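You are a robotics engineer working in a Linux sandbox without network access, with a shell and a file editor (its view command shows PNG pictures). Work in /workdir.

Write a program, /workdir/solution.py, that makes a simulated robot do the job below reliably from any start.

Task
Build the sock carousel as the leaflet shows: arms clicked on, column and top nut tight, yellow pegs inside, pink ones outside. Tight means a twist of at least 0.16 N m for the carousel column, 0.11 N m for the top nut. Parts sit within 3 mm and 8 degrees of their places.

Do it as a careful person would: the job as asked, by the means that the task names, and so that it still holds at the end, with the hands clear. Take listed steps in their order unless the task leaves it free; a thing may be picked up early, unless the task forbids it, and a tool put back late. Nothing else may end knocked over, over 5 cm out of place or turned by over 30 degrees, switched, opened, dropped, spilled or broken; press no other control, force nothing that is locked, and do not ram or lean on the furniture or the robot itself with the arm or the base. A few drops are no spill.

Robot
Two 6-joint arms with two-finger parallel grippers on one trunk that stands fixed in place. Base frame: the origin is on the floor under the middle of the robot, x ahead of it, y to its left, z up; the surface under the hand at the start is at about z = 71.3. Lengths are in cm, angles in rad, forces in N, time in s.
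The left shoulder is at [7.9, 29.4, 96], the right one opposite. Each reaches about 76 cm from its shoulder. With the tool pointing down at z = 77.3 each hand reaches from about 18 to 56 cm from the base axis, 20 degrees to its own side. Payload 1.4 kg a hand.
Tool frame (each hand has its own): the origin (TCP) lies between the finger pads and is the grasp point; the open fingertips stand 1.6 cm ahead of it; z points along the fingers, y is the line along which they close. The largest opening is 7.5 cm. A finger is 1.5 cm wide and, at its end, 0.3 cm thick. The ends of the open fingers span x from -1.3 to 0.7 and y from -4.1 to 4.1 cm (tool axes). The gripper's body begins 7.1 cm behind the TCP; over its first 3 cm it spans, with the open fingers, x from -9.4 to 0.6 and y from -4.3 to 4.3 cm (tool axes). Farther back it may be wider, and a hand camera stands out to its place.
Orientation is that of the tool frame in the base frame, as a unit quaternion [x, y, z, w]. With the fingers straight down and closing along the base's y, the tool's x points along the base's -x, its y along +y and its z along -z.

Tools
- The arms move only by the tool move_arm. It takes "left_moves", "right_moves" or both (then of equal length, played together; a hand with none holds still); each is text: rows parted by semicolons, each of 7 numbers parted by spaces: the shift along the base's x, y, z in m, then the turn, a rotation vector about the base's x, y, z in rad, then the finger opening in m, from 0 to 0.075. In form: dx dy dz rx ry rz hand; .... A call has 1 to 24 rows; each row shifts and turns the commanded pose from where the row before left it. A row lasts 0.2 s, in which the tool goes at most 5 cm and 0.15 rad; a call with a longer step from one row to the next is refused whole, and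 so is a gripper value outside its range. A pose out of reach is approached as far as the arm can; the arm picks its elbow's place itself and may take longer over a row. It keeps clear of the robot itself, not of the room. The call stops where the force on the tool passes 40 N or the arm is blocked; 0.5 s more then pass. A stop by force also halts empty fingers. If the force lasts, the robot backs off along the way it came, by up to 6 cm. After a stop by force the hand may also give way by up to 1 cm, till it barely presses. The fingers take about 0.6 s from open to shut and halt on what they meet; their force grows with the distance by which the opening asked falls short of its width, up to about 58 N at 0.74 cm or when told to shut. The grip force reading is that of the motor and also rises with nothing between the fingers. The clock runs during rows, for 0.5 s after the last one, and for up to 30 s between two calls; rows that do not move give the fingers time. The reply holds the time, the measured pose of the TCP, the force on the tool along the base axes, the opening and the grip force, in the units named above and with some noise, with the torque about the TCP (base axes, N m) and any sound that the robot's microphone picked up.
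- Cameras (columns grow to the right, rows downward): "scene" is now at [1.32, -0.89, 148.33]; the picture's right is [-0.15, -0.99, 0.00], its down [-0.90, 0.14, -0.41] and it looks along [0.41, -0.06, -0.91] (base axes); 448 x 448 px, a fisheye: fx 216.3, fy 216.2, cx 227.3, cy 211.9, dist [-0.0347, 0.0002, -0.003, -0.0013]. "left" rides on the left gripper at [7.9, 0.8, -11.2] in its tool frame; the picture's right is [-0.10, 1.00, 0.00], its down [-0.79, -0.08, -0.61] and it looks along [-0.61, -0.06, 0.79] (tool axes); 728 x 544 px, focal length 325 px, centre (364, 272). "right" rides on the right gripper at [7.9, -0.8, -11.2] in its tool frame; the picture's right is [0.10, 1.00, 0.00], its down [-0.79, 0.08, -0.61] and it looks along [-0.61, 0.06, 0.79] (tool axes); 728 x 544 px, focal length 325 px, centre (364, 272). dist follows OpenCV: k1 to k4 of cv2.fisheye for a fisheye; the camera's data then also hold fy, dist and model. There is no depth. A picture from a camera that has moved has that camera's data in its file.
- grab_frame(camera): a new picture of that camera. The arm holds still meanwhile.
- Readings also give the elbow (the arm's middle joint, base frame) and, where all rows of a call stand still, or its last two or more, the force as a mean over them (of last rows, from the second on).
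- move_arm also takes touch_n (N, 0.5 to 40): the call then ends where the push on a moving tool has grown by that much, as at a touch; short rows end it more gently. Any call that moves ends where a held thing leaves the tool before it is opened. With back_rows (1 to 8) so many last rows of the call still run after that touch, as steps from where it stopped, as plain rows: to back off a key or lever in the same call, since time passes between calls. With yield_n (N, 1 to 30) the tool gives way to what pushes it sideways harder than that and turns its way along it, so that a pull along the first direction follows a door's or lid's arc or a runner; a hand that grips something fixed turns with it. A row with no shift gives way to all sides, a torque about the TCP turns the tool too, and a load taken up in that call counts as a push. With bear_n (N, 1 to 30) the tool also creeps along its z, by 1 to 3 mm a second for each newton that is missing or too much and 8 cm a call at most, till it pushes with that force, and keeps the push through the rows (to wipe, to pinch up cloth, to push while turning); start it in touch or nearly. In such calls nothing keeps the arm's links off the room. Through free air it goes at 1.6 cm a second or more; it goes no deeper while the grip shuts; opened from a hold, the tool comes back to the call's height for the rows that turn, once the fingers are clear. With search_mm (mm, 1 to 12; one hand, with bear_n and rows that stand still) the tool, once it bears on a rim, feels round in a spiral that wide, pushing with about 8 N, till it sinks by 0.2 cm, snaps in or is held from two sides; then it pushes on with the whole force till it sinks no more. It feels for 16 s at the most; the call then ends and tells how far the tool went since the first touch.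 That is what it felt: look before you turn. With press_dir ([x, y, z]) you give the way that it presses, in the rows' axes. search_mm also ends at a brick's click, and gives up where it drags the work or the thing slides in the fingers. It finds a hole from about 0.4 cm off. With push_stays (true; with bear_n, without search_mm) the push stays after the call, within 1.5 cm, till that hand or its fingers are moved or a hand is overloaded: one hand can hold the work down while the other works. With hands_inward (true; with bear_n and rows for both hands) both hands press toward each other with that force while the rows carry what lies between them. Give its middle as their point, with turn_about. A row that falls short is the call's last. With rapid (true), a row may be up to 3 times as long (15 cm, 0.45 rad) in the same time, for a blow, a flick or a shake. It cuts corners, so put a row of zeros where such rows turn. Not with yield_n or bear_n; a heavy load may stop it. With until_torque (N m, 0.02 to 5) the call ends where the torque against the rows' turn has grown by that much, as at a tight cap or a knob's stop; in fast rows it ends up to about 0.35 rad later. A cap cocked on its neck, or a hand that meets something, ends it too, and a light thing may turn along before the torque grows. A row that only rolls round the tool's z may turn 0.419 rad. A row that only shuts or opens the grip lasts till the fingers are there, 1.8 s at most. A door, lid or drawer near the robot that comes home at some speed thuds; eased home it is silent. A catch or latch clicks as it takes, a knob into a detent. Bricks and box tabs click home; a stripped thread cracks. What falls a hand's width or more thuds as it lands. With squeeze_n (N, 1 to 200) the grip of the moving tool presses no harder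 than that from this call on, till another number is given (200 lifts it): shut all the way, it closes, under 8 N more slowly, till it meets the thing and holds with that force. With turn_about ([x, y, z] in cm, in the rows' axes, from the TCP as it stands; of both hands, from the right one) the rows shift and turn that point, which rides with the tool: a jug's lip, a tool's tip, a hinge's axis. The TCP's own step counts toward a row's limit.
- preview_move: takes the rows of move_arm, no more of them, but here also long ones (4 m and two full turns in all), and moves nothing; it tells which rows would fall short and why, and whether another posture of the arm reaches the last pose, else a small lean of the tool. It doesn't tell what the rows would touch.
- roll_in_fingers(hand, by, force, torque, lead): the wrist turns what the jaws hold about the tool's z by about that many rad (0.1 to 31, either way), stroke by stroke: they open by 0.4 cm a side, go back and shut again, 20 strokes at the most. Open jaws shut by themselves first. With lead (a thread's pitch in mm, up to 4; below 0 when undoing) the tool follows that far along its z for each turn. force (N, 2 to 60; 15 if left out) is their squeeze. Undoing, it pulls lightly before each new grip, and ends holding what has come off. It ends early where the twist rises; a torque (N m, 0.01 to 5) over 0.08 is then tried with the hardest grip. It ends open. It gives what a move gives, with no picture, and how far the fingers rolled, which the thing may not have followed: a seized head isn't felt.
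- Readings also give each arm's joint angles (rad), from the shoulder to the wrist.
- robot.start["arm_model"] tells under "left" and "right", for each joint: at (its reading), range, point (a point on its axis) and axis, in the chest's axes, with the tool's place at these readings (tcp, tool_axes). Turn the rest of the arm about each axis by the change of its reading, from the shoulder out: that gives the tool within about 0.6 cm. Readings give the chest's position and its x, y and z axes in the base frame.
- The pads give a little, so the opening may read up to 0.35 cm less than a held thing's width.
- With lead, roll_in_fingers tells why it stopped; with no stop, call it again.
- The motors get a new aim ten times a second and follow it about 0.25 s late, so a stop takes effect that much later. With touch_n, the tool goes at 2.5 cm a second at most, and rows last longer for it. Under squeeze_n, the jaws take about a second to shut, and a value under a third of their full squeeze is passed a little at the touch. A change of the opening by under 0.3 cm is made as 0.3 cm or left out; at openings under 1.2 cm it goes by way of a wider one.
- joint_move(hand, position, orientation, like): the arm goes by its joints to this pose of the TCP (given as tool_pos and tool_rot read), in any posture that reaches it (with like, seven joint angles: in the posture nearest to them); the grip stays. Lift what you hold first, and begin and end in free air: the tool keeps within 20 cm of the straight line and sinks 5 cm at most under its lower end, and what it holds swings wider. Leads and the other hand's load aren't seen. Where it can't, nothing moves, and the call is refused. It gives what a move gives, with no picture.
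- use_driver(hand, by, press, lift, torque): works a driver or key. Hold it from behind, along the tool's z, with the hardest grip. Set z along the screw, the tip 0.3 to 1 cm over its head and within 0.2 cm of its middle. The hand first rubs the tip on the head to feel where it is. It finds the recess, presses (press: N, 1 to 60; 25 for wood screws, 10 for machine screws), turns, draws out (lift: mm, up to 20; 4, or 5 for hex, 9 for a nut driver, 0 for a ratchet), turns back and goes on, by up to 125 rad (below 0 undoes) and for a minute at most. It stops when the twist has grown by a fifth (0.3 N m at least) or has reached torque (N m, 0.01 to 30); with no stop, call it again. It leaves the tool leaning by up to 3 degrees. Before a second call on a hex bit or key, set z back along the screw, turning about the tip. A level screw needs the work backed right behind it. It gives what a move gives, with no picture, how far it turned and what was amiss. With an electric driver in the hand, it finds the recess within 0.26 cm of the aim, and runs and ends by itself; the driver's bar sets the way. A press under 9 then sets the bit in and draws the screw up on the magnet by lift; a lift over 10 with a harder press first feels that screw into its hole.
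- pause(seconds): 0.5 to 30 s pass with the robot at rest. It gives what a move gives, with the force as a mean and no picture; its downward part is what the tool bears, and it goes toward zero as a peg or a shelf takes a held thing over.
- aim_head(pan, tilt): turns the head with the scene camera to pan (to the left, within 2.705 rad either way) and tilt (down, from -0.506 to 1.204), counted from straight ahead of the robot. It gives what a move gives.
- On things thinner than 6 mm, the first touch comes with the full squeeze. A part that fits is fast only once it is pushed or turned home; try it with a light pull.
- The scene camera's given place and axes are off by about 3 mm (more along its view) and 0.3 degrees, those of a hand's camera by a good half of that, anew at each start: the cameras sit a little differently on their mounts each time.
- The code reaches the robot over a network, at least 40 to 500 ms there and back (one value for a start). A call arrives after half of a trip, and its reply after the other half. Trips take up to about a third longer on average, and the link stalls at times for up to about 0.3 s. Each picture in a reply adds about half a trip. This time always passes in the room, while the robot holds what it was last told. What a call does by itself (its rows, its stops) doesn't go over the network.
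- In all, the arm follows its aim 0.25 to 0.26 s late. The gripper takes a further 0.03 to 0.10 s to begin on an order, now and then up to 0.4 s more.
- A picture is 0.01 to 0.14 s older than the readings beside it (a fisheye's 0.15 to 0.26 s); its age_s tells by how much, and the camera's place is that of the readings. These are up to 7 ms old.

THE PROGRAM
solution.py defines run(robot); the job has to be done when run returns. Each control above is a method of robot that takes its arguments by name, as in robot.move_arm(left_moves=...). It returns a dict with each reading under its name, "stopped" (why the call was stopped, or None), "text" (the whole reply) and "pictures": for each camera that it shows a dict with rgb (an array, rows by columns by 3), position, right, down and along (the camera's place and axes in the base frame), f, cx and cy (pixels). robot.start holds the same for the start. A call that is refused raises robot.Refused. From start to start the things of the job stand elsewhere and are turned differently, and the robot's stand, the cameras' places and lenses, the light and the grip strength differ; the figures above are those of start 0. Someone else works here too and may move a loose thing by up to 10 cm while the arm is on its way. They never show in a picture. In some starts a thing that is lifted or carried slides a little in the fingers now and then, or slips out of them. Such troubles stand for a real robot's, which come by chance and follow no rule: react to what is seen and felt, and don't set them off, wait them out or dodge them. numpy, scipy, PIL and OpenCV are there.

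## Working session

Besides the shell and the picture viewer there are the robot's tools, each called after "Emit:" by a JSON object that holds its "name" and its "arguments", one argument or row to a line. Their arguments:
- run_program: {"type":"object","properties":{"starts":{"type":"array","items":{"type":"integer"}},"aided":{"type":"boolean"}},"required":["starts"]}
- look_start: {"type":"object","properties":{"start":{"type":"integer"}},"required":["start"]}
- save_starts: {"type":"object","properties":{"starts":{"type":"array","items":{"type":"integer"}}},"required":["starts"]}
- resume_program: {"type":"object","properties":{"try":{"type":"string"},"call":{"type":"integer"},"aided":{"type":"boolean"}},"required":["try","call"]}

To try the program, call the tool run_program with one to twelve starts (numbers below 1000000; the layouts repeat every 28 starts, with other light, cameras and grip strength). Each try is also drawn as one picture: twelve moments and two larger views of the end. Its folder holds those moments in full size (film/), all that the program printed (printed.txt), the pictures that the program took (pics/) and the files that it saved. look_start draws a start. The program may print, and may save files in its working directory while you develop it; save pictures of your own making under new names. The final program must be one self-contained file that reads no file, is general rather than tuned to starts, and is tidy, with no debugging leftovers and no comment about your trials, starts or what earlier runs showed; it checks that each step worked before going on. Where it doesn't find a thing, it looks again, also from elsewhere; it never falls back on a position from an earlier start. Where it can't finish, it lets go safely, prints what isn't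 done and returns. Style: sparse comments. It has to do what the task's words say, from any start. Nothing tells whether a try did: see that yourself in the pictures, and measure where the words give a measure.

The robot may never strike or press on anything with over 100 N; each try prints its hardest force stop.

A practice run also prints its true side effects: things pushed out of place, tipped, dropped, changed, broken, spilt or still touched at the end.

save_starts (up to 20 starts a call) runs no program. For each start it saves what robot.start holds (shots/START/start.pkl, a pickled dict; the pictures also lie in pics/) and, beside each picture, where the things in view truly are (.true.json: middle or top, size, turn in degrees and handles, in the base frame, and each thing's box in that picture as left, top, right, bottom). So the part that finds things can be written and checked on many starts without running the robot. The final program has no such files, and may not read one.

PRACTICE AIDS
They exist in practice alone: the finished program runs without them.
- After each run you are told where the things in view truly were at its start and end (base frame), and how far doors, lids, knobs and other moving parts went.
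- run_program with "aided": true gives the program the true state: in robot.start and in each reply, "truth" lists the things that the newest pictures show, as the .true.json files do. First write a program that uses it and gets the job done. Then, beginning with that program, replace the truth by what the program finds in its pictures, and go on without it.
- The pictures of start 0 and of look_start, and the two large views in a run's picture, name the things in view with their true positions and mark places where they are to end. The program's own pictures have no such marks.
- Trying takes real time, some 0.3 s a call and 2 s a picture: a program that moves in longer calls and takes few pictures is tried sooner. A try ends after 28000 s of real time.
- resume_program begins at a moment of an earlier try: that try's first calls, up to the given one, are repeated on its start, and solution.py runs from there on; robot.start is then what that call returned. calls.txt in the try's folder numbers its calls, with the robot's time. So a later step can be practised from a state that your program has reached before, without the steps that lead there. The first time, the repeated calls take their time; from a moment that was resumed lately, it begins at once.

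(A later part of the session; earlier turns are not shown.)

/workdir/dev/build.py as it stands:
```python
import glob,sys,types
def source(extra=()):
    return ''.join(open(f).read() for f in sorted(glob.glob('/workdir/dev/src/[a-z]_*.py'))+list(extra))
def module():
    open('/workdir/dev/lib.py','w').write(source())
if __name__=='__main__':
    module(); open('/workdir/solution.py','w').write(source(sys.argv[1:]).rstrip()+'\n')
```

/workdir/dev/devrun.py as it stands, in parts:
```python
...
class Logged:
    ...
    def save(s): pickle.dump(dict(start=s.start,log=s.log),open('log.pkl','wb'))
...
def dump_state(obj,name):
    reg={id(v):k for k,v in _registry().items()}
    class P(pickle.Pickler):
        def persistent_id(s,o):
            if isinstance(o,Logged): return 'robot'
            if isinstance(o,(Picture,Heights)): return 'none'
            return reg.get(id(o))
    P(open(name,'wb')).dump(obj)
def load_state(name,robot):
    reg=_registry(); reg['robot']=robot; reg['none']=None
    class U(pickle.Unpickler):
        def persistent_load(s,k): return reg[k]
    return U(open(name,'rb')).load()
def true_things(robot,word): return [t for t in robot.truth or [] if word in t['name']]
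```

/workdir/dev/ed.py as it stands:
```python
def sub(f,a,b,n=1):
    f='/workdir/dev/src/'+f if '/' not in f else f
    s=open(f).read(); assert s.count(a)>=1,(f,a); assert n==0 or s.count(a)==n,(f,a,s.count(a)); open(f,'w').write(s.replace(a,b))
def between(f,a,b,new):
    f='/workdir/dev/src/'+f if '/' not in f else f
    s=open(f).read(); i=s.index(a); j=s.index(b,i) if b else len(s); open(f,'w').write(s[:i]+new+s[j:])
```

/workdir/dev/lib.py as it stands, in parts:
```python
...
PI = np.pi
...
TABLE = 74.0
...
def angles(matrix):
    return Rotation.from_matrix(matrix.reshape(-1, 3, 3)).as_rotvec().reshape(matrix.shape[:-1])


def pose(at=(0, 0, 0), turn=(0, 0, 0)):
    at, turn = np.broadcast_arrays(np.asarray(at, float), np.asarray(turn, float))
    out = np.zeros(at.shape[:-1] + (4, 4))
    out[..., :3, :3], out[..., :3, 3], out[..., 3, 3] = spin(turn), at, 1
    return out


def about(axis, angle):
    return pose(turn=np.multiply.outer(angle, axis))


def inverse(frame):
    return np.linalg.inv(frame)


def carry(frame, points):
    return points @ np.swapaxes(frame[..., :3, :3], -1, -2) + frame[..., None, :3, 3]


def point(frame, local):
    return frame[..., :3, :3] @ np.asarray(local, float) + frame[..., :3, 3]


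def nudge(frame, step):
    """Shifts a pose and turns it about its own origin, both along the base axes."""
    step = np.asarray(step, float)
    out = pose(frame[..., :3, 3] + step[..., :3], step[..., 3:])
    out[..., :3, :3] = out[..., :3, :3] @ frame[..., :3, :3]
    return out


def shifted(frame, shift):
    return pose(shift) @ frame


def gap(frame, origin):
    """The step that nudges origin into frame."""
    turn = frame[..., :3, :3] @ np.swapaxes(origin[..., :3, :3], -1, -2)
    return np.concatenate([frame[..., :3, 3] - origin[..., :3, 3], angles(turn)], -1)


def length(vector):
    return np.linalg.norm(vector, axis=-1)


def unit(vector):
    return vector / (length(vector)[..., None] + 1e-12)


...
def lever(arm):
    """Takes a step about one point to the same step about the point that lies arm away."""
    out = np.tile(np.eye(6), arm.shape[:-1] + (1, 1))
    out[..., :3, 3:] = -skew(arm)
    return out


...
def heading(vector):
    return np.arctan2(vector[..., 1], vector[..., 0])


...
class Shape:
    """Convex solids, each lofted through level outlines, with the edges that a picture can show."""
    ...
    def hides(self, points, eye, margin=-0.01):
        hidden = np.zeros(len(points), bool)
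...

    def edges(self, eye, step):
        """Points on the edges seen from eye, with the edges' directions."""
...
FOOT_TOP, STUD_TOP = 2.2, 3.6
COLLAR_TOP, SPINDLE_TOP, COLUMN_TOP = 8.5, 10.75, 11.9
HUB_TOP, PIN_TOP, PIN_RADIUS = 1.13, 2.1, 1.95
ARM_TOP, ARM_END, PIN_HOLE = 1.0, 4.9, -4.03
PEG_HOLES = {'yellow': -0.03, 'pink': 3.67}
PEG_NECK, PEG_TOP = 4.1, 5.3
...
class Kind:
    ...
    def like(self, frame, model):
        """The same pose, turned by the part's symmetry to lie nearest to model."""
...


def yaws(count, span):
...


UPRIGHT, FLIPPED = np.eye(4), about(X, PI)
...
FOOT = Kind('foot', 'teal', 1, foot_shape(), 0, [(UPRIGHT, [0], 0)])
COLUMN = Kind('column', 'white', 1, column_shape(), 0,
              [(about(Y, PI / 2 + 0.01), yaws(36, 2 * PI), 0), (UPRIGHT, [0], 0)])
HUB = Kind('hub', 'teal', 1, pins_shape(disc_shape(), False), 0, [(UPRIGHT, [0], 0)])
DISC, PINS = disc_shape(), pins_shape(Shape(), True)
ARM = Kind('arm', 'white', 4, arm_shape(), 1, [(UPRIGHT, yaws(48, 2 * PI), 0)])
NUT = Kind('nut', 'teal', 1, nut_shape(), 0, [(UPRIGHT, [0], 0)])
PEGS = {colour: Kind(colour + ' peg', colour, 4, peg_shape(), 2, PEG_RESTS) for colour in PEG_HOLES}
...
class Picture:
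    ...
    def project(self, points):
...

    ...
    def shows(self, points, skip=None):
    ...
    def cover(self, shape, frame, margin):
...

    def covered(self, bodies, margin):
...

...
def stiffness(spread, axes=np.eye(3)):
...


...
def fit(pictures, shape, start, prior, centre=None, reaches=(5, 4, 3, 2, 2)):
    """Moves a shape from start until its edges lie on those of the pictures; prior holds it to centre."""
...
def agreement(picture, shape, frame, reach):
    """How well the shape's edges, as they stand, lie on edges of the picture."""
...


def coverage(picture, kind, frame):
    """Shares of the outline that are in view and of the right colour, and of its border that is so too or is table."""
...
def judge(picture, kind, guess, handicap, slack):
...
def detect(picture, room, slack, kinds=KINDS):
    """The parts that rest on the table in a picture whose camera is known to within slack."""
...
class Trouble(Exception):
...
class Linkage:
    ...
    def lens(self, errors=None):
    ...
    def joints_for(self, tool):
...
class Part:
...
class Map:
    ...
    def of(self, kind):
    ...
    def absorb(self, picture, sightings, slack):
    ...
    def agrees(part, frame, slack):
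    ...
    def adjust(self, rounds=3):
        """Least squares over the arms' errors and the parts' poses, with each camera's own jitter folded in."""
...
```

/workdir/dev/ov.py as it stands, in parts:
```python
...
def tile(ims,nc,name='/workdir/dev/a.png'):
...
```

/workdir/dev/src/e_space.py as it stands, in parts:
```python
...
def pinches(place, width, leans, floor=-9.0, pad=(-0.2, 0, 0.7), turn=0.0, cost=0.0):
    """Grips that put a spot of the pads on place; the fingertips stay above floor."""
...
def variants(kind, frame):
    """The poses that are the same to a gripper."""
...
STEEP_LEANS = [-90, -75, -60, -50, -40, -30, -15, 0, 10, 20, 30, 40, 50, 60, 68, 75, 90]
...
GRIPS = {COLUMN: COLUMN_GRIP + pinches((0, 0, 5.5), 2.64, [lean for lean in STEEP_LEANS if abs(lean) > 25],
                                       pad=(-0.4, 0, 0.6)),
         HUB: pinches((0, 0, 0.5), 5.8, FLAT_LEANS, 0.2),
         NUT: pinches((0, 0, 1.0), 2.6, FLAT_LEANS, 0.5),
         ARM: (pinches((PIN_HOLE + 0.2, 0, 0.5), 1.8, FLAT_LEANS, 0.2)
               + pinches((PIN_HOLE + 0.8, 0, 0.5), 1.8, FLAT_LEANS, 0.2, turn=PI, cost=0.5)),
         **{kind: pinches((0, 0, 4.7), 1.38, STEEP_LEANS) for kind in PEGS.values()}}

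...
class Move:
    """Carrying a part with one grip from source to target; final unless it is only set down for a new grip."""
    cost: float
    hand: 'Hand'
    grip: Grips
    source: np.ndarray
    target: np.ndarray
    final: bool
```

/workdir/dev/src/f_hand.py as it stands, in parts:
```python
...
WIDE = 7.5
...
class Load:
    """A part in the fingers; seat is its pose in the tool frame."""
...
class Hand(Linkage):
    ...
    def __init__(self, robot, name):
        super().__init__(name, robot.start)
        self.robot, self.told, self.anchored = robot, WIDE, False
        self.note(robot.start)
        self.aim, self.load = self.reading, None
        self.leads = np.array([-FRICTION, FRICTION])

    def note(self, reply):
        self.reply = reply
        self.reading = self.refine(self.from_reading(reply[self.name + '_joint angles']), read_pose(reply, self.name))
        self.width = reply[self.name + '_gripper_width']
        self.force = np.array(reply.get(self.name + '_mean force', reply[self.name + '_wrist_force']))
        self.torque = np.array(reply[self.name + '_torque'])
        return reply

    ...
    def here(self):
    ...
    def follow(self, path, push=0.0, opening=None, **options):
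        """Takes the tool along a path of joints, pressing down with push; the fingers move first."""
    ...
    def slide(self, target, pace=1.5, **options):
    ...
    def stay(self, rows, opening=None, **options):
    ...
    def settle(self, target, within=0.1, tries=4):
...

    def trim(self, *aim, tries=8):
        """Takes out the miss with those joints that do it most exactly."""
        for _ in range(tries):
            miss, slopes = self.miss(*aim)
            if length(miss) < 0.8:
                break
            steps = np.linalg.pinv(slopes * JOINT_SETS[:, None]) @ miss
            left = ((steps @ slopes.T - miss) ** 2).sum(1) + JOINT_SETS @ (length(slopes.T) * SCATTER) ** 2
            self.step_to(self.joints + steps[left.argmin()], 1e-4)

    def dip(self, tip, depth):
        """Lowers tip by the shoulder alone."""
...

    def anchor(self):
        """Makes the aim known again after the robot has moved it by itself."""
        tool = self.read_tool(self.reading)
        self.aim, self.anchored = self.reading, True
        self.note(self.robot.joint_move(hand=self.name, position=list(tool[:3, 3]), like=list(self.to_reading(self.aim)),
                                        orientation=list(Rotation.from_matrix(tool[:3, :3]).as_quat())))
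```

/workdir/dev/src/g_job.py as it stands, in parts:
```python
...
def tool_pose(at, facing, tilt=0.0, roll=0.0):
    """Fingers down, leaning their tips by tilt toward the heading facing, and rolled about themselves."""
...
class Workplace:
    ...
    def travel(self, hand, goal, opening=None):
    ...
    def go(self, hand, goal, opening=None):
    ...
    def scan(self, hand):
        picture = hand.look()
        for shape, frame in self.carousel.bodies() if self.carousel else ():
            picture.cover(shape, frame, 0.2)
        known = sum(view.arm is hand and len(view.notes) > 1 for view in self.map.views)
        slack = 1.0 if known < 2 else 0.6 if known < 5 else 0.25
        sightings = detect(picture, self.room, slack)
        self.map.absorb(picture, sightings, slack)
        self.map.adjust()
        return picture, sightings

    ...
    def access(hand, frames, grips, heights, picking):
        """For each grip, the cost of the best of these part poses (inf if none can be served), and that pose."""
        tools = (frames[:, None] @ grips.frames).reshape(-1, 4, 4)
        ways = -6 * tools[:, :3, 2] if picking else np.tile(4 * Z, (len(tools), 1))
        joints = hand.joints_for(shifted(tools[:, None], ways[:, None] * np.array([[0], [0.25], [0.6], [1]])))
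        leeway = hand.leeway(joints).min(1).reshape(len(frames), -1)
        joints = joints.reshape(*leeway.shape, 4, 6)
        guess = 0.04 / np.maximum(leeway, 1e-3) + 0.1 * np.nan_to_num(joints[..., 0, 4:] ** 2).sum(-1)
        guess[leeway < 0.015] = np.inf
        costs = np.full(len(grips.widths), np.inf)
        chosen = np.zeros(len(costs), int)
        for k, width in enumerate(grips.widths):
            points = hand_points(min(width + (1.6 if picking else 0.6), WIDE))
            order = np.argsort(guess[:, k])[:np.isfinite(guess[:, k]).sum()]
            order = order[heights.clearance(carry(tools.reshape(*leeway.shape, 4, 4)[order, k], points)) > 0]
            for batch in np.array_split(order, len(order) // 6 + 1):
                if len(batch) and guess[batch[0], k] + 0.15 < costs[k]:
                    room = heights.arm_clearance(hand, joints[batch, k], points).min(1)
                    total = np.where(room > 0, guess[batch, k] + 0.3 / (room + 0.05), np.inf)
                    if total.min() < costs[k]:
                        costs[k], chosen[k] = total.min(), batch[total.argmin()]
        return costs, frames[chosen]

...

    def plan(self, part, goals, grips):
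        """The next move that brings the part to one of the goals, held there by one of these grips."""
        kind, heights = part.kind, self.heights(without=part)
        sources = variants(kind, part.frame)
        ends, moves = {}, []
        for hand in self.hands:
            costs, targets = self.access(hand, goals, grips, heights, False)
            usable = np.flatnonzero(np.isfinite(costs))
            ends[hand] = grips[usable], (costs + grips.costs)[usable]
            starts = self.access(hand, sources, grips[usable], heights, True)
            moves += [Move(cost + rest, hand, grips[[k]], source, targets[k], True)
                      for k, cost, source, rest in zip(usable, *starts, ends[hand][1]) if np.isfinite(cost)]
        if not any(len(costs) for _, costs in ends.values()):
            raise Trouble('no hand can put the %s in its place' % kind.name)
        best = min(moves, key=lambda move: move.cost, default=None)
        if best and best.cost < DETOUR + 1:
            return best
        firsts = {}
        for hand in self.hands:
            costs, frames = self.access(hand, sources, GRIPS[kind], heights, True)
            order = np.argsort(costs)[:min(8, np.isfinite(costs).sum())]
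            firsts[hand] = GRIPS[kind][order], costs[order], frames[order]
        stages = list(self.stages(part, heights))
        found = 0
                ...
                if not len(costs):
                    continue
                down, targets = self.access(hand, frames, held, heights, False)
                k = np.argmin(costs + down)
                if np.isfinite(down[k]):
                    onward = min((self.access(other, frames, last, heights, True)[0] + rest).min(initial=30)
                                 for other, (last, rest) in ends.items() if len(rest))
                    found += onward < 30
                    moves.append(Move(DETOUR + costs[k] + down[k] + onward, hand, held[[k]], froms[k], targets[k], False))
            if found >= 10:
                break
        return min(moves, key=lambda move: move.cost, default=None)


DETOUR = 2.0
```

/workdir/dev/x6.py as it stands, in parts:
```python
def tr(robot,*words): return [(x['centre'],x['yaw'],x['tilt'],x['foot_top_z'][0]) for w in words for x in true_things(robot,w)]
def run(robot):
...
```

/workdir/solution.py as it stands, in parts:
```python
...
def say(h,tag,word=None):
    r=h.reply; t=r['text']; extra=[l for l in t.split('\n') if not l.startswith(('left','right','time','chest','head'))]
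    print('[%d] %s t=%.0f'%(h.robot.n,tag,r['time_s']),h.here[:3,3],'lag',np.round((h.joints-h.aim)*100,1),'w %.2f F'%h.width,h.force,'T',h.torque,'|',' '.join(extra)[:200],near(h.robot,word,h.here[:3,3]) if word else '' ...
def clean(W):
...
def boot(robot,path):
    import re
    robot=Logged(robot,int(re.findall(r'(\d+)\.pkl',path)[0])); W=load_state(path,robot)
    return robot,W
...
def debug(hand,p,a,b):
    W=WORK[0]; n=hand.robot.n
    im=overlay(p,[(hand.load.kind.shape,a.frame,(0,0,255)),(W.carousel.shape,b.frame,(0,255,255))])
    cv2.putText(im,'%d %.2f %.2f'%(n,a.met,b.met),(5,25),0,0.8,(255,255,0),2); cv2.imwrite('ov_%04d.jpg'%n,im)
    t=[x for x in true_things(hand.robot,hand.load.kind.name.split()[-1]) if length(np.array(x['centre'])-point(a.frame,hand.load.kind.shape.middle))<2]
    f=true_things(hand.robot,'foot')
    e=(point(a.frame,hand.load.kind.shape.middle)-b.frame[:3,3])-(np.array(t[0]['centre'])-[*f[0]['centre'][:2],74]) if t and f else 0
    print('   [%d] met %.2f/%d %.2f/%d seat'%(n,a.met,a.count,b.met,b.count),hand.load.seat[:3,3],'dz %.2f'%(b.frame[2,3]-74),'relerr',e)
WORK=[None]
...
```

```bash
cd /workdir/dev; cat > src/h_build.py <<'EOF'


# ---------------------------------------------------------------- the carousel

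HUB_SEAT, NUT_SEAT = FOOT_TOP + COLLAR_TOP, FOOT_TOP + SPINDLE_TOP
ARM_SLOTS = about(Z, yaws(4, 2 * PI)) @ pose([PIN_RADIUS - PIN_HOLE, 0, HUB_TOP])
SAG = 0.065


@dataclass
class Fitting:
    """slots: where the parts of a kind belong, on the foot or on the hub. lip: the part's point that leads in.
    entry: its way from the first touch to the seat. slack: how far it may miss then. rest: where it is let go."""
    slots: np.ndarray
    lip: tuple
    entry: float
    slack: tuple
    rest: float


ROUND_SLACK = (0.08, 0.08, 0.3, 0.04, 0.04, 1)
FITTINGS = {COLUMN: Fitting(pose([FOOT_TOP * Z]), (0, 0, 0), STUD_TOP - FOOT_TOP, ROUND_SLACK, 0.4),
            HUB: Fitting(pose([HUB_SEAT * Z]), (0, 0, 0), COLUMN_TOP - COLLAR_TOP, ROUND_SLACK, 0),
            ARM: Fitting(ARM_SLOTS, (PIN_HOLE, 0, 0), PIN_TOP - HUB_TOP, (0.055, 0.07, 0.3, 0.04, 0.04, 0.06), 0),
            NUT: Fitting(pose([NUT_SEAT * Z]), (0, 0, 0), COLUMN_TOP - SPINDLE_TOP, ROUND_SLACK, 0.4),
            **{kind: Fitting(ARM_SLOTS @ pose([PEG_HOLES[colour], 0, ARM_TOP - PEG_NECK]), (0, 0, 0), PEG_NECK,
                             (0.15, 0.04, 0.3, 0.05, 0.06, 0.06), 0.4) for colour, kind in PEGS.items()}}
ON_HUB = (ARM, *PEGS.values())


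class Carousel:
    """What has been built. filled lists kinds with their slots' numbers; the hub spins and rocks on its spindle."""

    def __init__(self, place):
        self.frame, self.filled = pose([*place[:2], TABLE]), []
        self.spun = np.eye(4)
        self.update()

    def update(self):
        self.stem, self.rotor = Shape().add(FOOT.shape, UPRIGHT), Shape().add(DISC, UPRIGHT).add(PINS, UPRIGHT)
        for kind, index in self.filled:
            if kind in (COLUMN, ARM, NUT):
                (self.rotor if kind is ARM else self.stem).add(kind.shape, FITTINGS[kind].slots[index])

    def count(self, kind):
        return sum(other is kind for other, _ in self.filled)

    @property
    def hub(self):
        return self.frame @ pose(HUB_SEAT * Z) @ self.spun

    def slot(self, kind, index):
        return (self.hub if kind in ON_HUB else self.frame) @ FITTINGS[kind].slots[index]

    def pegs(self):
        return [(kind.shape, self.slot(kind, index)) for kind, index in self.filled if kind in PEGS.values()]

    def bodies(self):
        return [(self.stem, self.frame)] + [(self.rotor, self.hub)] * self.count(HUB) + self.pegs()

    def rockings(self):
        """The hub as it was, level, and sagging to its heavy side."""
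        level = about(Z, heading(self.spun[:3, 0]))
        heavy = sum((ARM_SLOTS[index, :3, 0] for kind, index in self.filled if kind is ARM), np.zeros(3))
        sagging = level @ pose(1.6 * SAG * Z, SAG * np.cross(Z, unit(heavy)))
        return [self.spun, level] + [sagging] * bool(length(heavy) > 0.5)

    def locate(self, picture, turn=0.0):
        """Finds the foot and the hub, which may have spun by turn; gives both fits."""
        prior = stiffness([0.4, 0.4, 0.12, 0.006, 0.006, 0.01])
        stem = fit([picture.covered(self.bodies()[1:], 0.15)], self.stem, self.frame, prior, reaches=(8, 6, 4, 3, 2, 2))
        self.frame = pose([*stem.frame[:2, 3], TABLE])
        if not self.count(HUB):
            return stem, None
        seat, scene = stem.frame @ pose(HUB_SEAT * Z), picture.covered([(self.stem, stem.frame)], -0.02)
        turns = np.arange(-int(turn / 0.025), int(turn / 0.025) + 1) * 0.025
        trials = [(agreement(scene, self.rotor, seat @ about(Z, angle) @ rocking, 3) - 0.05 * min(abs(angle), 0.5),
                   seat @ about(Z, angle) @ rocking) for rocking in self.rockings()[:3 if turn else 1] for angle in turns]
        scene = scene.covered([(shape, seat @ self.spun @ inverse(self.hub) @ frame) for shape, frame in self.pegs()]
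                              * (turn < 0.3), 0.1)
        prior = stiffness([0.1, 0.1, 0.1, 0.03, 0.03, 0.04 if turn else 0.012])
        rotor = max((fit([scene], self.rotor, frame, prior, nudge(frame, np.r_[seat[:3, 3] - frame[:3, 3], 0, 0, 0]),
                         (4, 3, 2, 2)) for _, frame in sorted(trials, key=lambda trial: -trial[0])[:4]),
                    key=lambda result: result.met)
        self.spun = inverse(seat) @ rotor.frame
        return stem, rotor

    def sight(self, picture, kind, index, turn=0.0):
        """A slot's pose as this picture has it."""
        stem, rotor = self.locate(picture, turn)
        LAST[:] = stem, rotor
        slot = FITTINGS[kind].slots[index]
        if kind not in PEGS.values():
            return (rotor if kind is ARM else stem).frame @ slot
        scene = picture.covered([(self.stem, stem.frame)] + self.pegs(), 0.1)
        arm = fit([scene], ARM.shape, rotor.frame @ ARM_SLOTS[index], stiffness([0.1] * 3 + [0.02] * 3), reaches=(3, 2, 2))
        return arm.frame @ inverse(ARM_SLOTS[index]) @ slot


LAST = []


# ---------------------------------------------------------------- building

def regard_load(hand, picture):
    """Finds how the part sits in the fingers; it can slide and swivel between the pads."""
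    load, pads = hand.load, hand.here @ pose(0.7 * Z)
    shape, centre = load.kind.shape, hand.here @ load.seat

    def fit_from(start):
        arm = lever(pads[:3, 3] - start[:3, 3])
        prior = arm.T @ stiffness([0.2, 0.06, 0.15, 0.02, 0.06, 0.02], pads[:3, :3]) @ arm
        return fit([picture], shape, start, prior, reaches=(7, 5, 4, 3, 2, 2))
    result = fit_from(centre)
    if result.met < 0.7:
        slips = [pads @ pose([0.3 * (x - 3), 0, 0.3 * (z - 3)], 0.1 * (turn - 3) * Y) @ inverse(pads) @ centre
                 for x, z, turn in np.ndindex(7, 7, 7)]
        slips.sort(key=lambda frame: -agreement(picture, shape, frame, 4))
        other = max(map(fit_from, slips[:5]), key=lambda option: option.met)
        result = other if other.met > result.met + 0.1 else result
    load.seat = inverse(hand.here) @ result.frame
    picture.cover(shape, result.frame, 0.1)
    return result


PECKS = [(0, 0), (0, 0), (1, 0), (-1, 0), (0, 0.7), (0, -0.7), (2, 0), (-2, 0), (1, 1), (-1, -1), (1, -1), (-1, 1),
         (3, 0), (-3, 0)]
TWISTS = {COLUMN: 0.42, NUT: 0.34}
KNOBS = {COLUMN: 7.5, NUT: 2.15}


class Builder(Workplace):
    def confirm(self, picture, part):
        """The part's pose as this picture has it, or None if it is not where the map has it."""
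        others = [(other.kind.shape, other.frame) for other in self.map.parts
                  if other is not part and length(other.middle - part.middle) < 15]
        scene = picture.covered([body for body in others if body[0].hides(
            carry(inverse(body[1]), carry(part.frame, part.kind.shape.corners)), point(inverse(body[1]), picture.eye)).any()], 0.05)
        sighting = judge(scene, part.kind, part.frame, 0, 0.25)
        inside = coverage(scene, part.kind, sighting.fit.frame)[1]
        trace('confirm', part.kind.name, sighting.fit.met, sighting.fit.count, inside, gap(sighting.frame, part.frame))
        return sighting.frame if sighting.fit.met > 0.45 and inside > 0.65 else None

    def pick(self, move):
        hand, part, grip, width = move.hand, move.part, move.grip.frames[0], move.grip.widths[0]
        self.travel(hand, hand.joints_for(move.source @ grip @ pose(-6 * Z)), width + 1.9)
        picture = self.scan(hand)
        picture.camera = hand.here @ hand.lens()
        frame = self.confirm(picture, part) if part in self.map.parts else None
        if frame is None or not self.map.agrees(part, move.source, 0.4):
            part.merit *= 0.8
            raise Trouble('the %s is not where it was' % part.kind.name)
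        tool = part.kind.like(frame, move.source) @ grip
        hand.settle(tool @ pose(-2.4 * Z), 0.25, 3)
        hand.slide(tool, 0.8)
        hand.settle(tool, 0.25, 1)
        trace('pick miss', gap(tool, hand.here))
        hand.stay(1, 0, squeeze_n=200)
        self.map.parts.remove(part)
        step = gap(inverse(hand.here) @ tool, UPRIGHT) * [1, 0, 1, 0, 1, 0]
        hand.load = Load(part.kind, pose(step[:3], step[3:]) @ inverse(grip), width)
        hand.check_load()
        hand.slide(shifted(hand.here, 4 * Z))
        hand.check_load()

    def let_go(self, hand, way):
        hand.stay(2, hand.load.width + 1.2)
        hand.load = None
        hand.slide(shifted(hand.here, 1.5 * unit(way)), 0.8)
        hand.slide(shifted(hand.here, way - 1.5 * unit(way)))

    def set_down(self, move):
        hand, kind = move.hand, move.part.kind
        self.travel(hand, hand.joints_for(shifted(move.target, 3 * Z) @ inverse(hand.load.seat)))
        regard_load(hand, hand.look())
        tool = move.target @ inverse(hand.load.seat)
        hand.settle(shifted(tool, 0.7 * Z), 0.15, 3)
        hand.slide(shifted(tool, -0.15 * Z), 0.4)
        frame = shifted(move.target, ((hand.here @ hand.load.seat)[:3, 3] - move.target[:3, 3]) * (X + Y))
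        self.map.parts.append(Part(kind, frame, 0.7, rest=frame))
        self.let_go(hand, -6 * hand.here[:3, 2] if abs(move.grip.leans[0]) > 1 else 5 * Z)
        self.scan(hand)

    def aim_load(self, hand, index, turn=0.0):
        """Looks at the load and the carousel; gives the pose of the load's slot."""
        hand.check_load()
        picture, kind = hand.look(), hand.load.kind
        held = regard_load(hand, picture)
        slot = self.carousel.sight(picture, kind, index, turn)
        debug(hand, picture, held, *LAST)
        return kind.like(slot, held.frame)

    def enter(self, hand, index):
        """Lines the load up over its slot and dips it past the rim, a little to the side if it has met the rim."""
        load, fitting = hand.load, FITTINGS[hand.load.kind]
        lip, turn = pose(fitting.lip), 0.2
        for along, across in PECKS:
            for look in range(4):
                slot = self.aim_load(hand, index, turn * (look == 0))
                rim, tip = shifted(slot, fitting.entry * Z) @ lip, load.seat @ lip
                sight = unit((rim[:3, 3] - point(hand.here, hand.lens()[:3, 3])) * (X + Y))
                aim = tip, shifted(rim, 0.07 * (along * sight + across * np.cross(Z, sight))), 0.45, fitting.slack
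                miss = hand.miss(*aim)[0]
                trace('   miss', miss)
                if look and length(miss) < 0.8 + 0.25 * look:
                    break
                if length(miss) > 4:
                    hand.settle(shifted(rim, 0.55 * Z) @ inverse(tip), 0.3, 2)
                hand.trim(*aim)
            hand.dip(tip, (hand.here @ tip)[2, 3] - rim[2, 3] + 0.85)
            sunk = rim[2, 3] - (hand.here @ tip)[2, 3]
            trace('dip', sunk, hand.force, near(hand.robot, load.kind.name.split()[-1], rim[:3, 3], 5))
            if sunk > 0.4:
                return slot
            hand.slide(shifted(hand.here, 0.8 * Z), 0.5)
        raise Trouble('the %s does not go in' % load.kind.name)

    def click(self, hand, tool):
        """Presses harder and harder until the snap is heard."""
        joints = np.tile(hand.joints_for(tool), (2, 1))
        for push in (6, 12, 17, 22, 27, 32):
            if 'snap' in hand.heard or not hand.follow(joints, push):
                break
            trace('push', push, hand.force, hand.heard)
        hand.follow(joints)
        return 'snap' in hand.heard

    def mount(self, move):
        hand, kind = move.hand, move.part.kind
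        fitting, carousel = FITTINGS[kind], self.carousel
        self.travel(hand, hand.joints_for(shifted(move.target, (fitting.entry - fitting.rest + 1.8) * Z) @ inverse(hand.load.seat)))
        hand.heard = ''
        slot = self.enter(hand, move.index)
        tool = shifted(slot, fitting.rest * Z) @ inverse(hand.load.seat)
        if kind is ARM and not self.click(hand, tool):
            raise Trouble('the arm does not click')
        if kind is not ARM:
            hand.slide(tool, 0.6, push=2)
            trace('seated', gap(hand.here, tool), hand.force, near(hand.robot, kind.name.split()[-1], slot[:3, 3], 5))
        self.let_go(hand, 4.5 * Z)
        carousel.filled.append((kind, move.index))
        carousel.update()
        picture = hand.look()
        LAST[:] = carousel.locate(picture, PI / 4 if kind is HUB else 0.4)
        debug(hand, picture, None, *LAST)

    def screw(self, kind):
        """Turns the part down stroke by stroke with a light grip, then tightens it with a firm one."""
        carousel, width = self.carousel, GRIPS[kind].widths[0]
        hand = min(self.hands, key=lambda other: length(other.shoulder[:3, 3] - carousel.frame[:3, 3]))
        centre = carousel.slot(kind, 0)[:3, 3] + KNOBS[kind] * Z

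        def stroke(first, last, rise=0.0):
            facing = heading(centre - hand.shoulder[:3, 3])
            return hand.joints_for(tool_pose(centre + rise * Z, facing) @ about(Z, np.linspace(first, last, 15)))
        self.travel(hand, stroke(-1.8, -1.8, 6)[0], width + 2.8)
        stem = carousel.locate(hand.look(), 0.2)[0]
        centre = stem.frame[:3, 3] + centre - carousel.frame[:3, 3] + (carousel.frame[:3, 3] + (centre[2] - TABLE) * Z - centre)
        hand.settle(hand.tool(stroke(-1.8, -1.8, 2.5)[0]), 0.2, 2)
        for count in range(20):
            hand.slide(hand.tool(stroke(-1.8, -1.8, 0.3)[0]))
            hand.stay(1, 0, squeeze_n=15)
            ran = hand.follow(stroke(-1.8, 1.8, 0.2)[1:], 2, rapid=True, until_torque=0.2)
            trace('stroke', ran, hand.joints[5], hand.torque, hand.force, hand.width, hand.here[:3, 3] - centre, hand.reply['stopped'],
                  tr(hand.robot, kind.name.split()[-1], 'hub')[-2:])
            seated = not ran or hand.torque[2] > 0.2
            if not hand.anchored:
                hand.anchor()
            hand.stay(1, width + 2.8)
            hand.follow(stroke(hand.joints[5], -1.8, 0.3), rapid=True)
            if seated:
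                break
        hand.settle(hand.tool(stroke(-1.8, -1.8, 0.1)[0]), 0.2, 2)
        hand.stay(1, 0, squeeze_n=200)
        for roll in -1.8 + 0.015 * np.arange(1, 30):
            hand.follow(stroke(roll, roll, 0.1)[:2], 8)
            trace('tighten', roll, hand.joints[5], hand.torque, hand.force, tr(hand.robot, kind.name.split()[-1], 'hub', 'foot'), hand.heard)
            if hand.torque[2] > TWISTS[kind]:
                break
        hand.follow(stroke(roll, roll, 0.1)[:2])
        hand.stay(2, width + 2.8)
        hand.slide(shifted(hand.here, 6 * Z))

    def add(self, kind):
        move = self.choose(kind)
        trace('move', kind.name, move.cost, move.hand.name, move.grip.leans, move.grip.costs, move.final, move.part.middle)
        self.pick(move)
        (self.mount if move.final else self.set_down)(move)

    def choose(self, kind):
        fitting, carousel = FITTINGS[kind], self.carousel
        free = [index for index in range(kind.count) if (kind, index) not in carousel.filled]
        goals = np.array([variants(kind, shifted(carousel.slot(kind, index), fitting.rest * Z)) for index in free])
        flat = goals.reshape(-1, 4, 4)
        moves = [self.plan(part, flat, GRIPS[kind], False) for part in self.map.of(kind)]
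        if min((move.cost for move in moves if move), default=9) > DETOUR + 2:
            moves += [self.plan(part, flat, GRIPS[kind], True) for part in self.map.of(kind)[:1]]
        move = min((move for move in moves if move), key=lambda move: move.cost)
        move.index = free[length(goals[:, 0, :3, 3] - move.target[:3, 3]).argmin()]
        return move
EOF
cat > /tmp/e1.py <<'EOF'
import sys; sys.path.insert(0,'/workdir/dev')
from ed import *
sub('e_space.py',"""    hand: 'Hand'
    grip: Grips
    source: np.ndarray
    target: np.ndarray
    final: bool
""","""    part: Part
    hand: 'Hand'
    grip: Grips
    source: np.ndarray
    target: np.ndarray
    final: bool
    index: int = 0
""")
sub('e_space.py',"""         **{kind: pinches((0, 0, 4.7), 1.38, STEEP_LEANS) for kind in PEGS.values()}}""",
"""         **{kind: (pinches((0, 0, 4.7), 1.38, STEEP_LEANS) + pinches((0, 0, 4.7), 1.98, STEEP_LEANS, turn=PI / 2, cost=0.4))
            for kind in PEGS.values()}}""")
sub('g_job.py',"def plan(self, part, goals, grips):","def plan(self, part, goals, grips, detours):")
sub('g_job.py',"Move(cost + rest, hand,","Move(cost + rest, part, hand,")
sub('g_job.py',"+ onward, hand,","+ onward, part, hand,")
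sub('g_job.py',"if best and best.cost < DETOUR + 1:","if not detours:")
sub('g_job.py',"(1.6 if picking else 0.6)","(1.8 if picking else 1.1)")
sub('g_job.py',"""        sightings = detect(picture, self.room, slack)
        self.map.absorb(picture, sightings, slack)
        self.map.adjust()
        return picture, sightings""","""        self.map.absorb(picture, detect(picture, self.room, slack), slack)
        self.map.adjust()
        return picture""")
sub('f_hand.py',"""        self.robot, self.told, self.anchored = robot, WIDE, False""","""        self.robot, self.told, self.anchored, self.heard = robot, WIDE, False, ''""")
sub('f_hand.py',"""        self.reply = reply
""","""        self.reply = reply
        self.heard += str(reply.get('heard') or '')
""")
sub('f_hand.py',"def trim(self, *aim, tries=8):","def trim(self, *aim, tries=4):")
sub('f_hand.py',"    def anchor(self):",'''    def check_load(self):
        if not -0.5 < self.width - self.load.width < 0.35:
            raise Trouble('the %s is not held properly' % self.load.kind.name)

    def anchor(self):''')
EOF
python3 /tmp/e1.py
cat > xlib.py <<'EOF'
def tr(robot,*words): return [(x['centre'],x['yaw'],x['tilt'],x['foot_top_z'][0]) for w in words for x in true_things(robot,w) if 'thumb' not in x['name']]
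def near(robot,word,p,r=4): return [(x['centre'],x['yaw'],x['tilt'],x['foot_top_z'][0]) for x in true_things(robot,word) if length(np.array(x['centre'])[:2]-p[:2])<r and x['centre'][2]>p[2]-5]
def trace(*a):
    W=WORK[0]
    print('[%d]'%W.robot.n if W else '',*['%.2f'%x if isinstance(x,float) else x for x in a])
def say(h,tag,word=None):
    r=h.reply; t=r['text']; extra=[l for l in t.split('\n') if not l.startswith(('left','right','time','chest','head'))]
    print('[%d] %s t=%.0f'%(h.robot.n,tag,r['time_s']),h.here[:3,3],'lag',np.round((h.joints-h.aim)*100,1),'w %.2f F'%h.width,h.force,'T',h.torque,'|',' '.join(extra)[:200],near(h.robot,word,h.here[:3,3]) if word else '')
def boot(robot,path):
    import re
    robot=Logged(robot,int(re.findall(r'(\d+)\.pkl',path)[0])); W=load_state(path,robot); WORK[0]=W
    return robot,W
def report(W,robot=None):
    for q in W.map.parts: print('  %-11s'%q.kind.name,q.middle,'%.0f'%(heading(q.frame[:3,0 if q.upright else 2])*57.3),q.upright,q.looks,'%.2f'%q.merit)
def overlay(p,items,box=(164,30,564,400),sc=2):
    x0,y0,x1,y1=box
    im=cv2.resize(np.uint8(p.rgb[y0:y1,x0:x1,::-1]),None,fx=sc,fy=sc,interpolation=cv2.INTER_CUBIC); im=np.uint8(255*(im/255.)**0.7)
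    for shape,frame,col in items:
        eye=point(inverse(frame),p.eye); pts,_,_=shape.edges(eye,3*length(eye-shape.middle)/p.focal); pts=carry(frame,pts); pts=pts[p.shows(pts,shape)]
        for u in (p.project(pts)-[x0,y0]+0.5)*sc-0.5: cv2.circle(im,(int(u[0]*16),int(u[1]*16)),12,col,-1,cv2.LINE_AA,4)
    return im
def debug(hand,p,a,b,c):
    W=WORK[0]; n=hand.robot.n; C=W.carousel
    im=overlay(p,([(hand.load.kind.shape,a.frame,(0,0,255))] if a else [])+[(C.stem,b.frame,(0,255,255))]+([(C.rotor,c.frame,(0,255,0))] if c else []))
    m=' '.join('%.2f/%d'%(x.met,x.count) for x in (a,b,c) if x)
    cv2.putText(im,'%d %s'%(n,m),(5,25),0,0.8,(255,255,0),2); cv2.imwrite('ov_%04d.jpg'%n,im)
    print('   [%d] met'%n,m,'seat',hand.load.seat[:3,3] if a else '','dz %.2f'%(b.frame[2,3]-74),'spun',C.spun[:3,3],np.round(angles(C.spun[:3,:3])*57.3,1),[t[1:3] for t in tr(hand.robot,'hub')])
WORK=[None]
EOF
cat > x10.py <<'EOF'
def run(robot):
    robot,W=boot(robot,'/workdir/runs/023_start1/state_260.pkl')
    try:
        for h in W.hands: h.heard=''
        h=W.hands[1]; W.carousel=C=Carousel(W.carousel.frame[:3,3]); C.filled=[(COLUMN,0),(HUB,0)]; C.update()
        C.locate(h.look(),PI/4); report(W)
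        for kind in (ARM,NUT):
            while C.count(kind)<kind.count:
                W.add(kind); dump_state(W,'state_%d.pkl'%robot.n)
        W.screw(NUT); dump_state(W,'state_%d.pkl'%robot.n)
    except Exception: traceback.print_exc(file=sys.stdout)
    robot.save()
EOF
cd ..; python3 dev/build.py dev/devrun.py dev/xlib.py dev/x10.py; python3 -c "import solution"
```

```text
(no output)
```

Emit:
{"name": "resume_program", "arguments": {
  "try": "023_start1",
  "call": 260,
  "aided": true
}}

```text
start 1: the program ran to its end; ended at 626 s after 168 calls; force stops 0; side effects: none; picture: runs/028_start1/film.png
truly, at the start (base frame, cm): weighted carousel foot middle [37.8, 6.1, 75.8], turned -91.0 degrees; carousel hub middle [48.3, -24.1, 75.1], turned -125.0 degrees; carousel arm middle [23.7, -17.2, 74.5], turned -106.0 degrees; carousel arm middle [30.4, -15.8, 74.5], turned -90.0 degrees; carousel arm middle [36.0, -13.1, 74.5], turned -89.0 degrees; carousel arm middle [46.2, -9.7, 74.5], turned -100.0 degrees; yellow sock peg middle [44.6, -32.5, 76.6], turned 139.0 degrees; yellow sock peg middle [20.9, -27.7, 76.6], turned 162.0 degrees; yellow sock peg middle [41.3, -15.9, 76.6], turned 88.0 degrees; yellow sock peg middle [38.8, -22.3, 76.6], turned 23.0 degrees; pink sock peg middle [32.1, -8.1, 76.6], turned 170.0 degrees; pink sock peg middle [41.5, -10.3, 76.6], turned 174.0 degrees; pink sock peg middle [47.9, -37.4, 76.6], turned -103.0 degrees; carousel column middle [26.3, -3.3, 75.6], turned -171.0 degrees; top nut middle [63.9, -34.8, 75.0], turned -179.0 degrees; peg block middle [32.5, -29.5, 75.2], turned -90.0 degrees
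truly, at the end (base frame, cm): weighted carousel foot middle [37.8, 6.3, 75.8], turned -99.0 degrees; carousel arm middle [33.2, 2.4, 86.3], turned -140.0 degrees; carousel arm middle [33.8, -17.7, 74.5], turned -90.0 degrees; carousel arm middle [46.2, -9.7, 74.5], turned -100.0 degrees; yellow sock peg middle [44.6, -32.5, 76.6], turned 139.0 degrees; yellow sock peg middle [20.9, -27.7, 76.6], turned 162.0 degrees; yellow sock peg middle [41.3, -15.9, 76.6], turned 88.0 degrees; yellow sock peg middle [38.8, -22.3, 76.6], turned 23.0 degrees; pink sock peg middle [32.1, -8.1, 76.6], turned 170.0 degrees; pink sock peg middle [24.1, -41.3, 76.6], turned -158.0 degrees; pink sock peg middle [41.5, -10.3, 76.6], turned 174.0 degrees; pink sock peg middle [47.9, -37.4, 76.6], turned -103.0 degrees; top nut middle [63.9, -34.8, 75.0], turned -179.0 degrees; peg block middle [32.5, -29.5, 75.2], turned -90.0 degrees; carousel leaflet middle [64.5, -4.4, 87.3], turned -88.0 degrees; sock middle [-7.7, -57.5, 71.8], its own corners (two of the hem, then the upper outer ends) [[10.1, -64.8, 72.2], [-3.7, -49.5, 71.5], [-27.6, -55.7, 71.6], [-24.8, -63.3, 71.7]], the middle of its top edge [-2.5, -57.9, 71.5], 100% lying open
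 0)]
[366]    miss [ 2.04 -1.    0.27  0.8  -0.52  0.23]
   [371] met 0.89/194 0.90/83 0.90/67 seat [ 3.75 -0.03  0.64] dz -0.07 spun [-0.02  0.    0.09] [-1.7 -0.8 39.4] [(-140.0, 0)]
[371]    miss [-2.57 -0.54 -0.19  0.95 -0.14  0.55]
[376] dip 0.07 [-4.  -4.6  2.2] [([41.4, 1.7, 87.4], -52.0, 2, 86.8)]
   [378] met 0.88/194 0.90/80 0.86/68 seat [ 3.75 -0.02  0.64] dz -0.09 spun [-0.02  0.    0.09] [-1.6 -0.4 40.1] [(-140.0, 0)]
[378]    miss [-0.17  2.84 -1.07  1.15 -0.23  0.7 ]
   [383] met 0.86/194 0.91/129 0.85/66 seat [ 3.75 -0.03  0.63] dz -0.06 spun [-0.02 -0.02  0.09] [-1.7 -0.4 40.1] [(-140.0, 0)]
[383]    miss [ 0.56  2.28  0.89  1.1  -0.39 -0.01]
   [388] met 0.88/194 0.93/80 0.87/66 seat [ 3.75 -0.03  0.64] dz -0.06 spun [-0.02  0.    0.08] [-1.9 -0.5 40. ] [(-140.0, 0)]
[388]    miss [ 2.22 -1.93 -0.38  0.56 -0.6  -0.58]
   [393] met 0.87/194 0.92/84 0.87/67 seat [ 3.74 -0.03  0.64] dz -0.06 spun [-0.01  0.    0.09] [-1.8 -0.4 40.1] [(-140.0, 0)]
[393]    miss [-0.15 -0.54  0.16  0.86 -0.36 -0.17]
[394] dip 0.73 [-0.6  1.1  4.7] [([41.6, 1.8, 86.7], -49.0, 3, 86.1)]
[395] push 6 [5.3 2.6 8.4] 
[396] push 12 [-2.8 -4.7 14.3] snap
   [401] met 0.88/89 0.85/238 seat  dz -0.13 spun [-0.03 -0.02  0.25] [ 3.1  0.9 39.6] [(-141.0, 4)]
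[401] move arm 3.16 right [0.52] [0.64] True [ 30.66 -15.82  74.51]
[403] confirm arm 0.99 146.00 0.84 [ 0.07 -0.02  0.   -0.    0.    0.01]
[408] pick miss [ 0.04  0.07 -0.06  0.    0.    0.  ]
   [412] met 0.97/191 0.89/71 0.93/167 seat [ 3.31 -0.01  0.28] dz 0.04 spun [-0.01  0.01  0.15] [ 3.4  1.2 39.6] [(-141.0, 4)]
[412]    miss [-9.19  3.93 -4.12  0.03 -0.15 -0.48]
   [416] met 0.97/191 0.88/108 0.92/167 seat [ 3.31 -0.    0.27] dz 0.06 spun [-0.03 -0.01  0.2 ] [ 3.5  1.3 39.4] [(-141.0, 4)]
[416]    miss [ 0.73  0.47 -0.34 -0.29 -0.1  -0.35]
[417] dip 0.82 [-2.5 -3.5 -0.3] [([33.2, 2.3, 86.8], -139.0, 2, 86.1)]
[418] push 6 [1.2 3.1 7.7] 
[419] push 12 [-2.7 -1.2 18.4] snap
   [424] met 0.87/85 0.90/374 seat  dz 0.12 spun [-0.05 -0.03  0.21] [ 3.1 -1.9 39.7] [(-140.0, 4)]
[424] move arm 3.62 left [0.35] [0.56] True [ 36.29 -12.61  74.5 ]
Traceback (most recent call last):
  File "solution.py", line 1840, in run
    W.add(kind); dump_state(W,'state_%d.pkl'%robot.n)
    ~~~~~^^^^^^
  File "solution.py", line 1757, in add
    self.pick(move)
    ~~~~~~~~~^^^^^^
  File "solution.py", line 1622, in pick
    raise Trouble('the %s is not where it was' % part.kind.name)
<run_path>.Trouble: the arm is not where it was
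```

```bash
cd /workdir; dev/p 200 | head -90
```

```text
/workdir/runs/028_start1 state_401.pkl state_424.pkl
  arm         [46.5  -9.72 74.51] -101 True 8 0.99
  arm         [ 30.65 -15.82  74.51] -90 True 7 0.97
  arm         [ 23.97 -17.16  74.51] -106 True 7 0.97
  arm         [ 36.32 -13.13  74.5 ] -90 True 2 0.89
  nut         [ 64.28 -34.93  75.  ] -4 True 13 0.86
  yellow peg  [ 41.56 -15.96  76.65] 88 True 12 0.97
  yellow peg  [ 39.02 -22.32  76.64] 23 True 11 0.95
  yellow peg  [ 44.8  -32.5   76.65] 138 True 10 0.94
  yellow peg  [ 21.11 -27.72  76.65] 163 True 3 0.91
  pink peg    [ 48.2  -37.5   76.65] 77 True 12 0.98
  pink peg    [ 24.33 -41.3   76.65] 24 True 7 0.94
  pink peg    [32.34 -8.12 76.64] -9 True 9 0.91
  peg block   [ 32.75 -29.5   75.19] 90 True 5 0.93
  pink peg    [ 41.79 -10.35  76.65] -7 True 1 0.88
[261] move arm 2.42 right [0.35] [0.56] True [ 23.97 -17.16  74.51]
[263] confirm arm 0.97 144.00 0.90 [ 0.02  0.03  0.    0.   -0.   -0.01]
[267] pick miss [-0.25 -0.05 -0.02  0.   -0.   -0.  ]
   [271] met 0.89/195 0.92/52 0.86/69 seat [3.75 0.02 0.61] dz -0.05 spun [ 0.03 -0.    0.09] [-0.8  0.1 43.2] [(-138.0, 0)]
[271]    miss [-4.2  -0.34 -3.53 -0.51  0.11  0.4 ]
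   [275] met 0.89/195 0.94/80 0.89/67 seat [3.75 0.02 0.61] dz -0.06 spun [0.01 0.01 0.08] [-1.5 -0.2 43. ] [(-138.0, 0)]
[275]    miss [ 0.25 -1.79  0.2  -0.17 -0.24 -0.33]
   [280] met 0.88/195 0.96/123 0.90/68 seat [3.75 0.01 0.61] dz -0.05 spun [0.02 0.01 0.09] [-1.6 -0.1 43. ] [(-138.0, 0)]
[280]    miss [ 2.55  1.45  0.6   0.21 -0.45  0.28]
   [285] met 0.90/195 0.92/85 0.89/66 seat [3.75 0.01 0.62] dz -0.02 spun [0.01 0.   0.09] [-1.3 -0.  43. ] [(-138.0, 0)]
[285]    miss [ 1.39 -0.85  0.62 -0.09 -0.27 -0.17]
[290] dip 0.07 [-5.1 -4.5  0. ] [([41.8, 2.1, 87.3], -46.0, 1, 86.8)]
   [292] met 0.90/195 0.90/83 0.91/67 seat [3.74 0.   0.62] dz -0.06 spun [0.01 0.   0.08] [-1.5 -0.5 42.5] [(-138.0, 0)]
[292]    miss [ 1.16  1.15  0.59  0.43 -0.43 -0.32]
   [297] met 0.87/195 0.94/79 0.89/68 seat [3.75 0.   0.62] dz -0.05 spun [0.01 0.03 0.06] [-1.8 -0.5 42.5] [(-138.0, 0)]
[297]    miss [ 3.31 -0.52 -0.45  0.51 -0.66  0.18]
   [302] met 0.89/195 0.92/81 0.88/66 seat [ 3.75 -0.    0.62] dz -0.07 spun [0.01 0.01 0.05] [-1.9 -0.6 42.6] [(-138.0, 0)]
[302]    miss [-2.34 -0.47 -0.34  0.62 -0.36  0.46]
   [307] met 0.89/195 0.90/80 0.93/67 seat [ 3.74 -0.01  0.63] dz -0.07 spun [0.01 0.02 0.06] [-2.1 -0.7 42.5] [(-138.0, 0)]
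[307]    miss [ 0.22  0.51 -0.37  0.79 -0.63  0.73]
[308] dip 0.04 [-1.8 -2.4  2.6] [([41.6, 1.8, 87.4], -50.0, 2, 86.8)]
   [310] met 0.91/194 0.94/77 0.87/64 seat [ 3.74 -0.01  0.62] dz -0.07 spun [0.02 0.03 0.02] [-2.1 -1.  43.7] [(-137.0, 0)]
[310]    miss [-1.89  0.5  -1.35  1.23 -0.68  1.07]
   [315] met 0.90/194 0.96/125 0.86/73 seat [ 3.74 -0.01  0.62] dz -0.02 spun [0.02 0.   0.09] [-1.7 -0.3 43.6] [(-137.0, 0)]
[315]    miss [ 3.53 -0.62  0.83  0.41 -0.77 -1.11]
   [320] met 0.89/194 0.95/83 0.88/68 seat [ 3.74 -0.01  0.62] dz -0.07 spun [ 0.02 -0.    0.09] [-1.7 -0.3 43.5] [(-137.0, 0)]
[320]    miss [ 0.61  0.11  0.22  0.32 -0.57 -0.99]
   [325] met 0.90/194 0.94/78 0.86/68 seat [ 3.74 -0.01  0.63] dz -0.06 spun [0.03 0.02 0.05] [-1.6 -0.5 43.3] [(-137.0, 0)]
[325]    miss [-1.65  0.43 -0.46  0.59 -0.44 -0.5 ]
[330] dip 0.06 [-4.9 -4.4  2.1] [([42.0, 2.1, 87.3], -44.0, 2, 86.8)]
   [332] met 0.89/194 0.94/78 0.88/67 seat [ 3.74 -0.02  0.61] dz -0.10 spun [0.02 0.01 0.09] [-1.5 -0.5 42.9] [(-137.0, 0)]
[332]    miss [-0.26  1.43 -1.4   0.7  -0.32 -0.83]
   [337] met 0.88/194 0.93/86 0.90/63 seat [ 3.74 -0.02  0.61] dz -0.07 spun [ 0.02 -0.    0.09] [-1.4 -0.2 42.9] [(-137.0, 0)]
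[337]    miss [-4.36  1.76  0.34  1.16  0.04 -0.03]
   [344] met 0.90/194 0.91/77 0.79/69 seat [ 3.75 -0.02  0.66] dz -0.03 spun [-0.04 -0.04  0.06] [-1.8 -0.7 42.9] [(-140.0, 0)]
[344]    miss [ 1.15  0.39 -0.28 -0.16 -0.44 -0.37]
   [349] met 0.89/194 0.92/76 0.80/69 seat [ 3.75 -0.02  0.65] dz -0.01 spun [-0.04 -0.03  0.08] [-1.8 -0.8 42.9] [(-140.0, 0)]
[349]    miss [ 2.93  0.03 -0.27 -0.1  -0.5  -0.48]
[354] dip 0.22 [-1.1 -0.8  2.3] [([41.9, 1.9, 87.3], -45.0, 1, 86.7)]
   [356] met 0.88/194 0.93/86 0.82/61 seat [ 3.75 -0.02  0.64] dz -0.08 spun [-0.04  0.    0.1 ] [-1.3 -0.3 38.7] [(-140.0, 0)]
[356]    miss [-2.76 -0.62  0.39  0.13  0.02 -1.89]
   [361] met 0.89/194 0.90/83 0.91/64 seat [ 3.75 -0.03  0.64] dz -0.06 spun [-0.01  0.02  0.08] [-1.5 -0.9 39. ] [(-140.0, 0)]
[361]    miss [ 0.86 -0.91  0.37  0.85 -0.36 -0.26]
   [366] met 0.87/194 0.91/85 0.91/65 seat [ 3.75 -0.03  0.65] dz -0.06 spun [-0.01  0.01  0.08] [-1.7 -0.7 39.2] [(-140.0, 0)]
[366]    miss [ 2.04 -1.    0.27  0.8  -0.52  0.23]
   [371] met 0.89/194 0.90/83 0.90/67 seat [ 3.75 -0.03  0.64] dz -0.07 spun [-0.02  0.    0.09] [-1.7 -0.8 39.4] [(-140.0, 0)]
[371]    miss [-2.57 -0.54 -0.19  0.95 -0.14  0.55]
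[376] dip 0.07 [-4.  -4.6  2.2] [([41.4, 1.7, 87.4], -52.0, 2, 86.8)]
   [378] met 0.88/194 0.90/80 0.86/68 seat [ 3.75 -0.02  0.64] dz -0.09 spun [-0.02  0.    0.09] [-1.6 -0.4 40.1] [(-140.0, 0)]
[378]    miss [-0.17  2.84 -1.07  1.15 -0.23  0.7 ]
   [383] met 0.86/194 0.91/129 0.85/66 seat [ 3.75 -0.03  0.63] dz -0.06 spun [-0.02 -0.02  0.09] [-1.7 -0.4 40.1] [(-140.0, 0)]
[383]    miss [ 0.56  2.28  0.89  1.1  -0.39 -0.01]
   [388] met 0.88/194 0.93/80 0.87/66 seat [ 3.75 -0.03  0.64] dz -0.06 spun [-0.02  0.    0.08] [-1.9 -0.5 40. ] [(-140.0, 0)]
[388]    miss [ 2.22 -1.93 -0.38  0.56 -0.6  -0.58]
   [393] met 0.87/194 0.92/84 0.87/67 seat [ 3.74 -0.03  0.64] dz -0.06 spun [-0.01  0.    0.09] [-1.8 -0.4 40.1] [(-140.0, 0)]
[393]    miss [-0.15 -0.54  0.16  0.86 -0.36 -0.17]
[394] dip 0.73 [-0.6  1.1  4.7] [([41.6, 1.8, 86.7], -49.0, 3, 86.1)]
[395] push 6 [5.3 2.6 8.4] 
[396] push 12 [-2.8 -4.7 14.3] snap
   [401] met 0.88/89 0.85/238 seat  dz -0.13 spun [-0.03 -0.02  0.25] [ 3.1  0.9 39.6] [(-141.0, 4)]
[401] move arm 3.16 right [0.52] [0.64] True [ 30.66 -15.82  74.51]
[403] confirm arm 0.99 146.00 0.84 [ 0.07 -0.02  0.   -0.    0.    0.01]
[408] pick miss [ 0.04  0.07 -0.06  0.    0.    0.  ]
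   [412] met 0.97/191 0.89/71 0.93/167 seat [ 3.31 -0.01  0.28] dz 0.04 spun [-0.01  0.01  0.15] [ 3.4  1.2 39.6] [(-141.0, 4)]
[412]    miss [-9.19  3.93 -4.12  0.03 -0.15 -0.48]
   [416] met 0.97/191 0.88/108 0.92/167 seat [ 3.31 -0.    0.27] dz 0.06 spun [-0.03 -0.01  0.2 ] [ 3.5  1.3 39.4] [(-141.0, 4)]
[416]    miss [ 0.73  0.47 -0.34 -0.29 -0.1  -0.35]
[417] dip 0.82 [-2.5 -3.5 -0.3] [([33.2, 2.3, 86.8], -139.0, 2, 86.1)]
[418] push 6 [1.2 3.1 7.7] 
[419] push 12 [-2.7 -1.2 18.4] snap
   [424] met 0.87/85 0.90/374 seat  dz 0.12 spun [-0.05 -0.03  0.21] [ 3.1 -1.9 39.7] [(-140.0, 4)]
[424] move arm 3.62 left [0.35] [0.56] True [ 36.29 -12.61  74.5 ]
Traceback (most recent call last):
  File "solution.py", line 1840, in run
    W.add(kind); dump_state(W,'state_%d.pkl'%robot.n)
```

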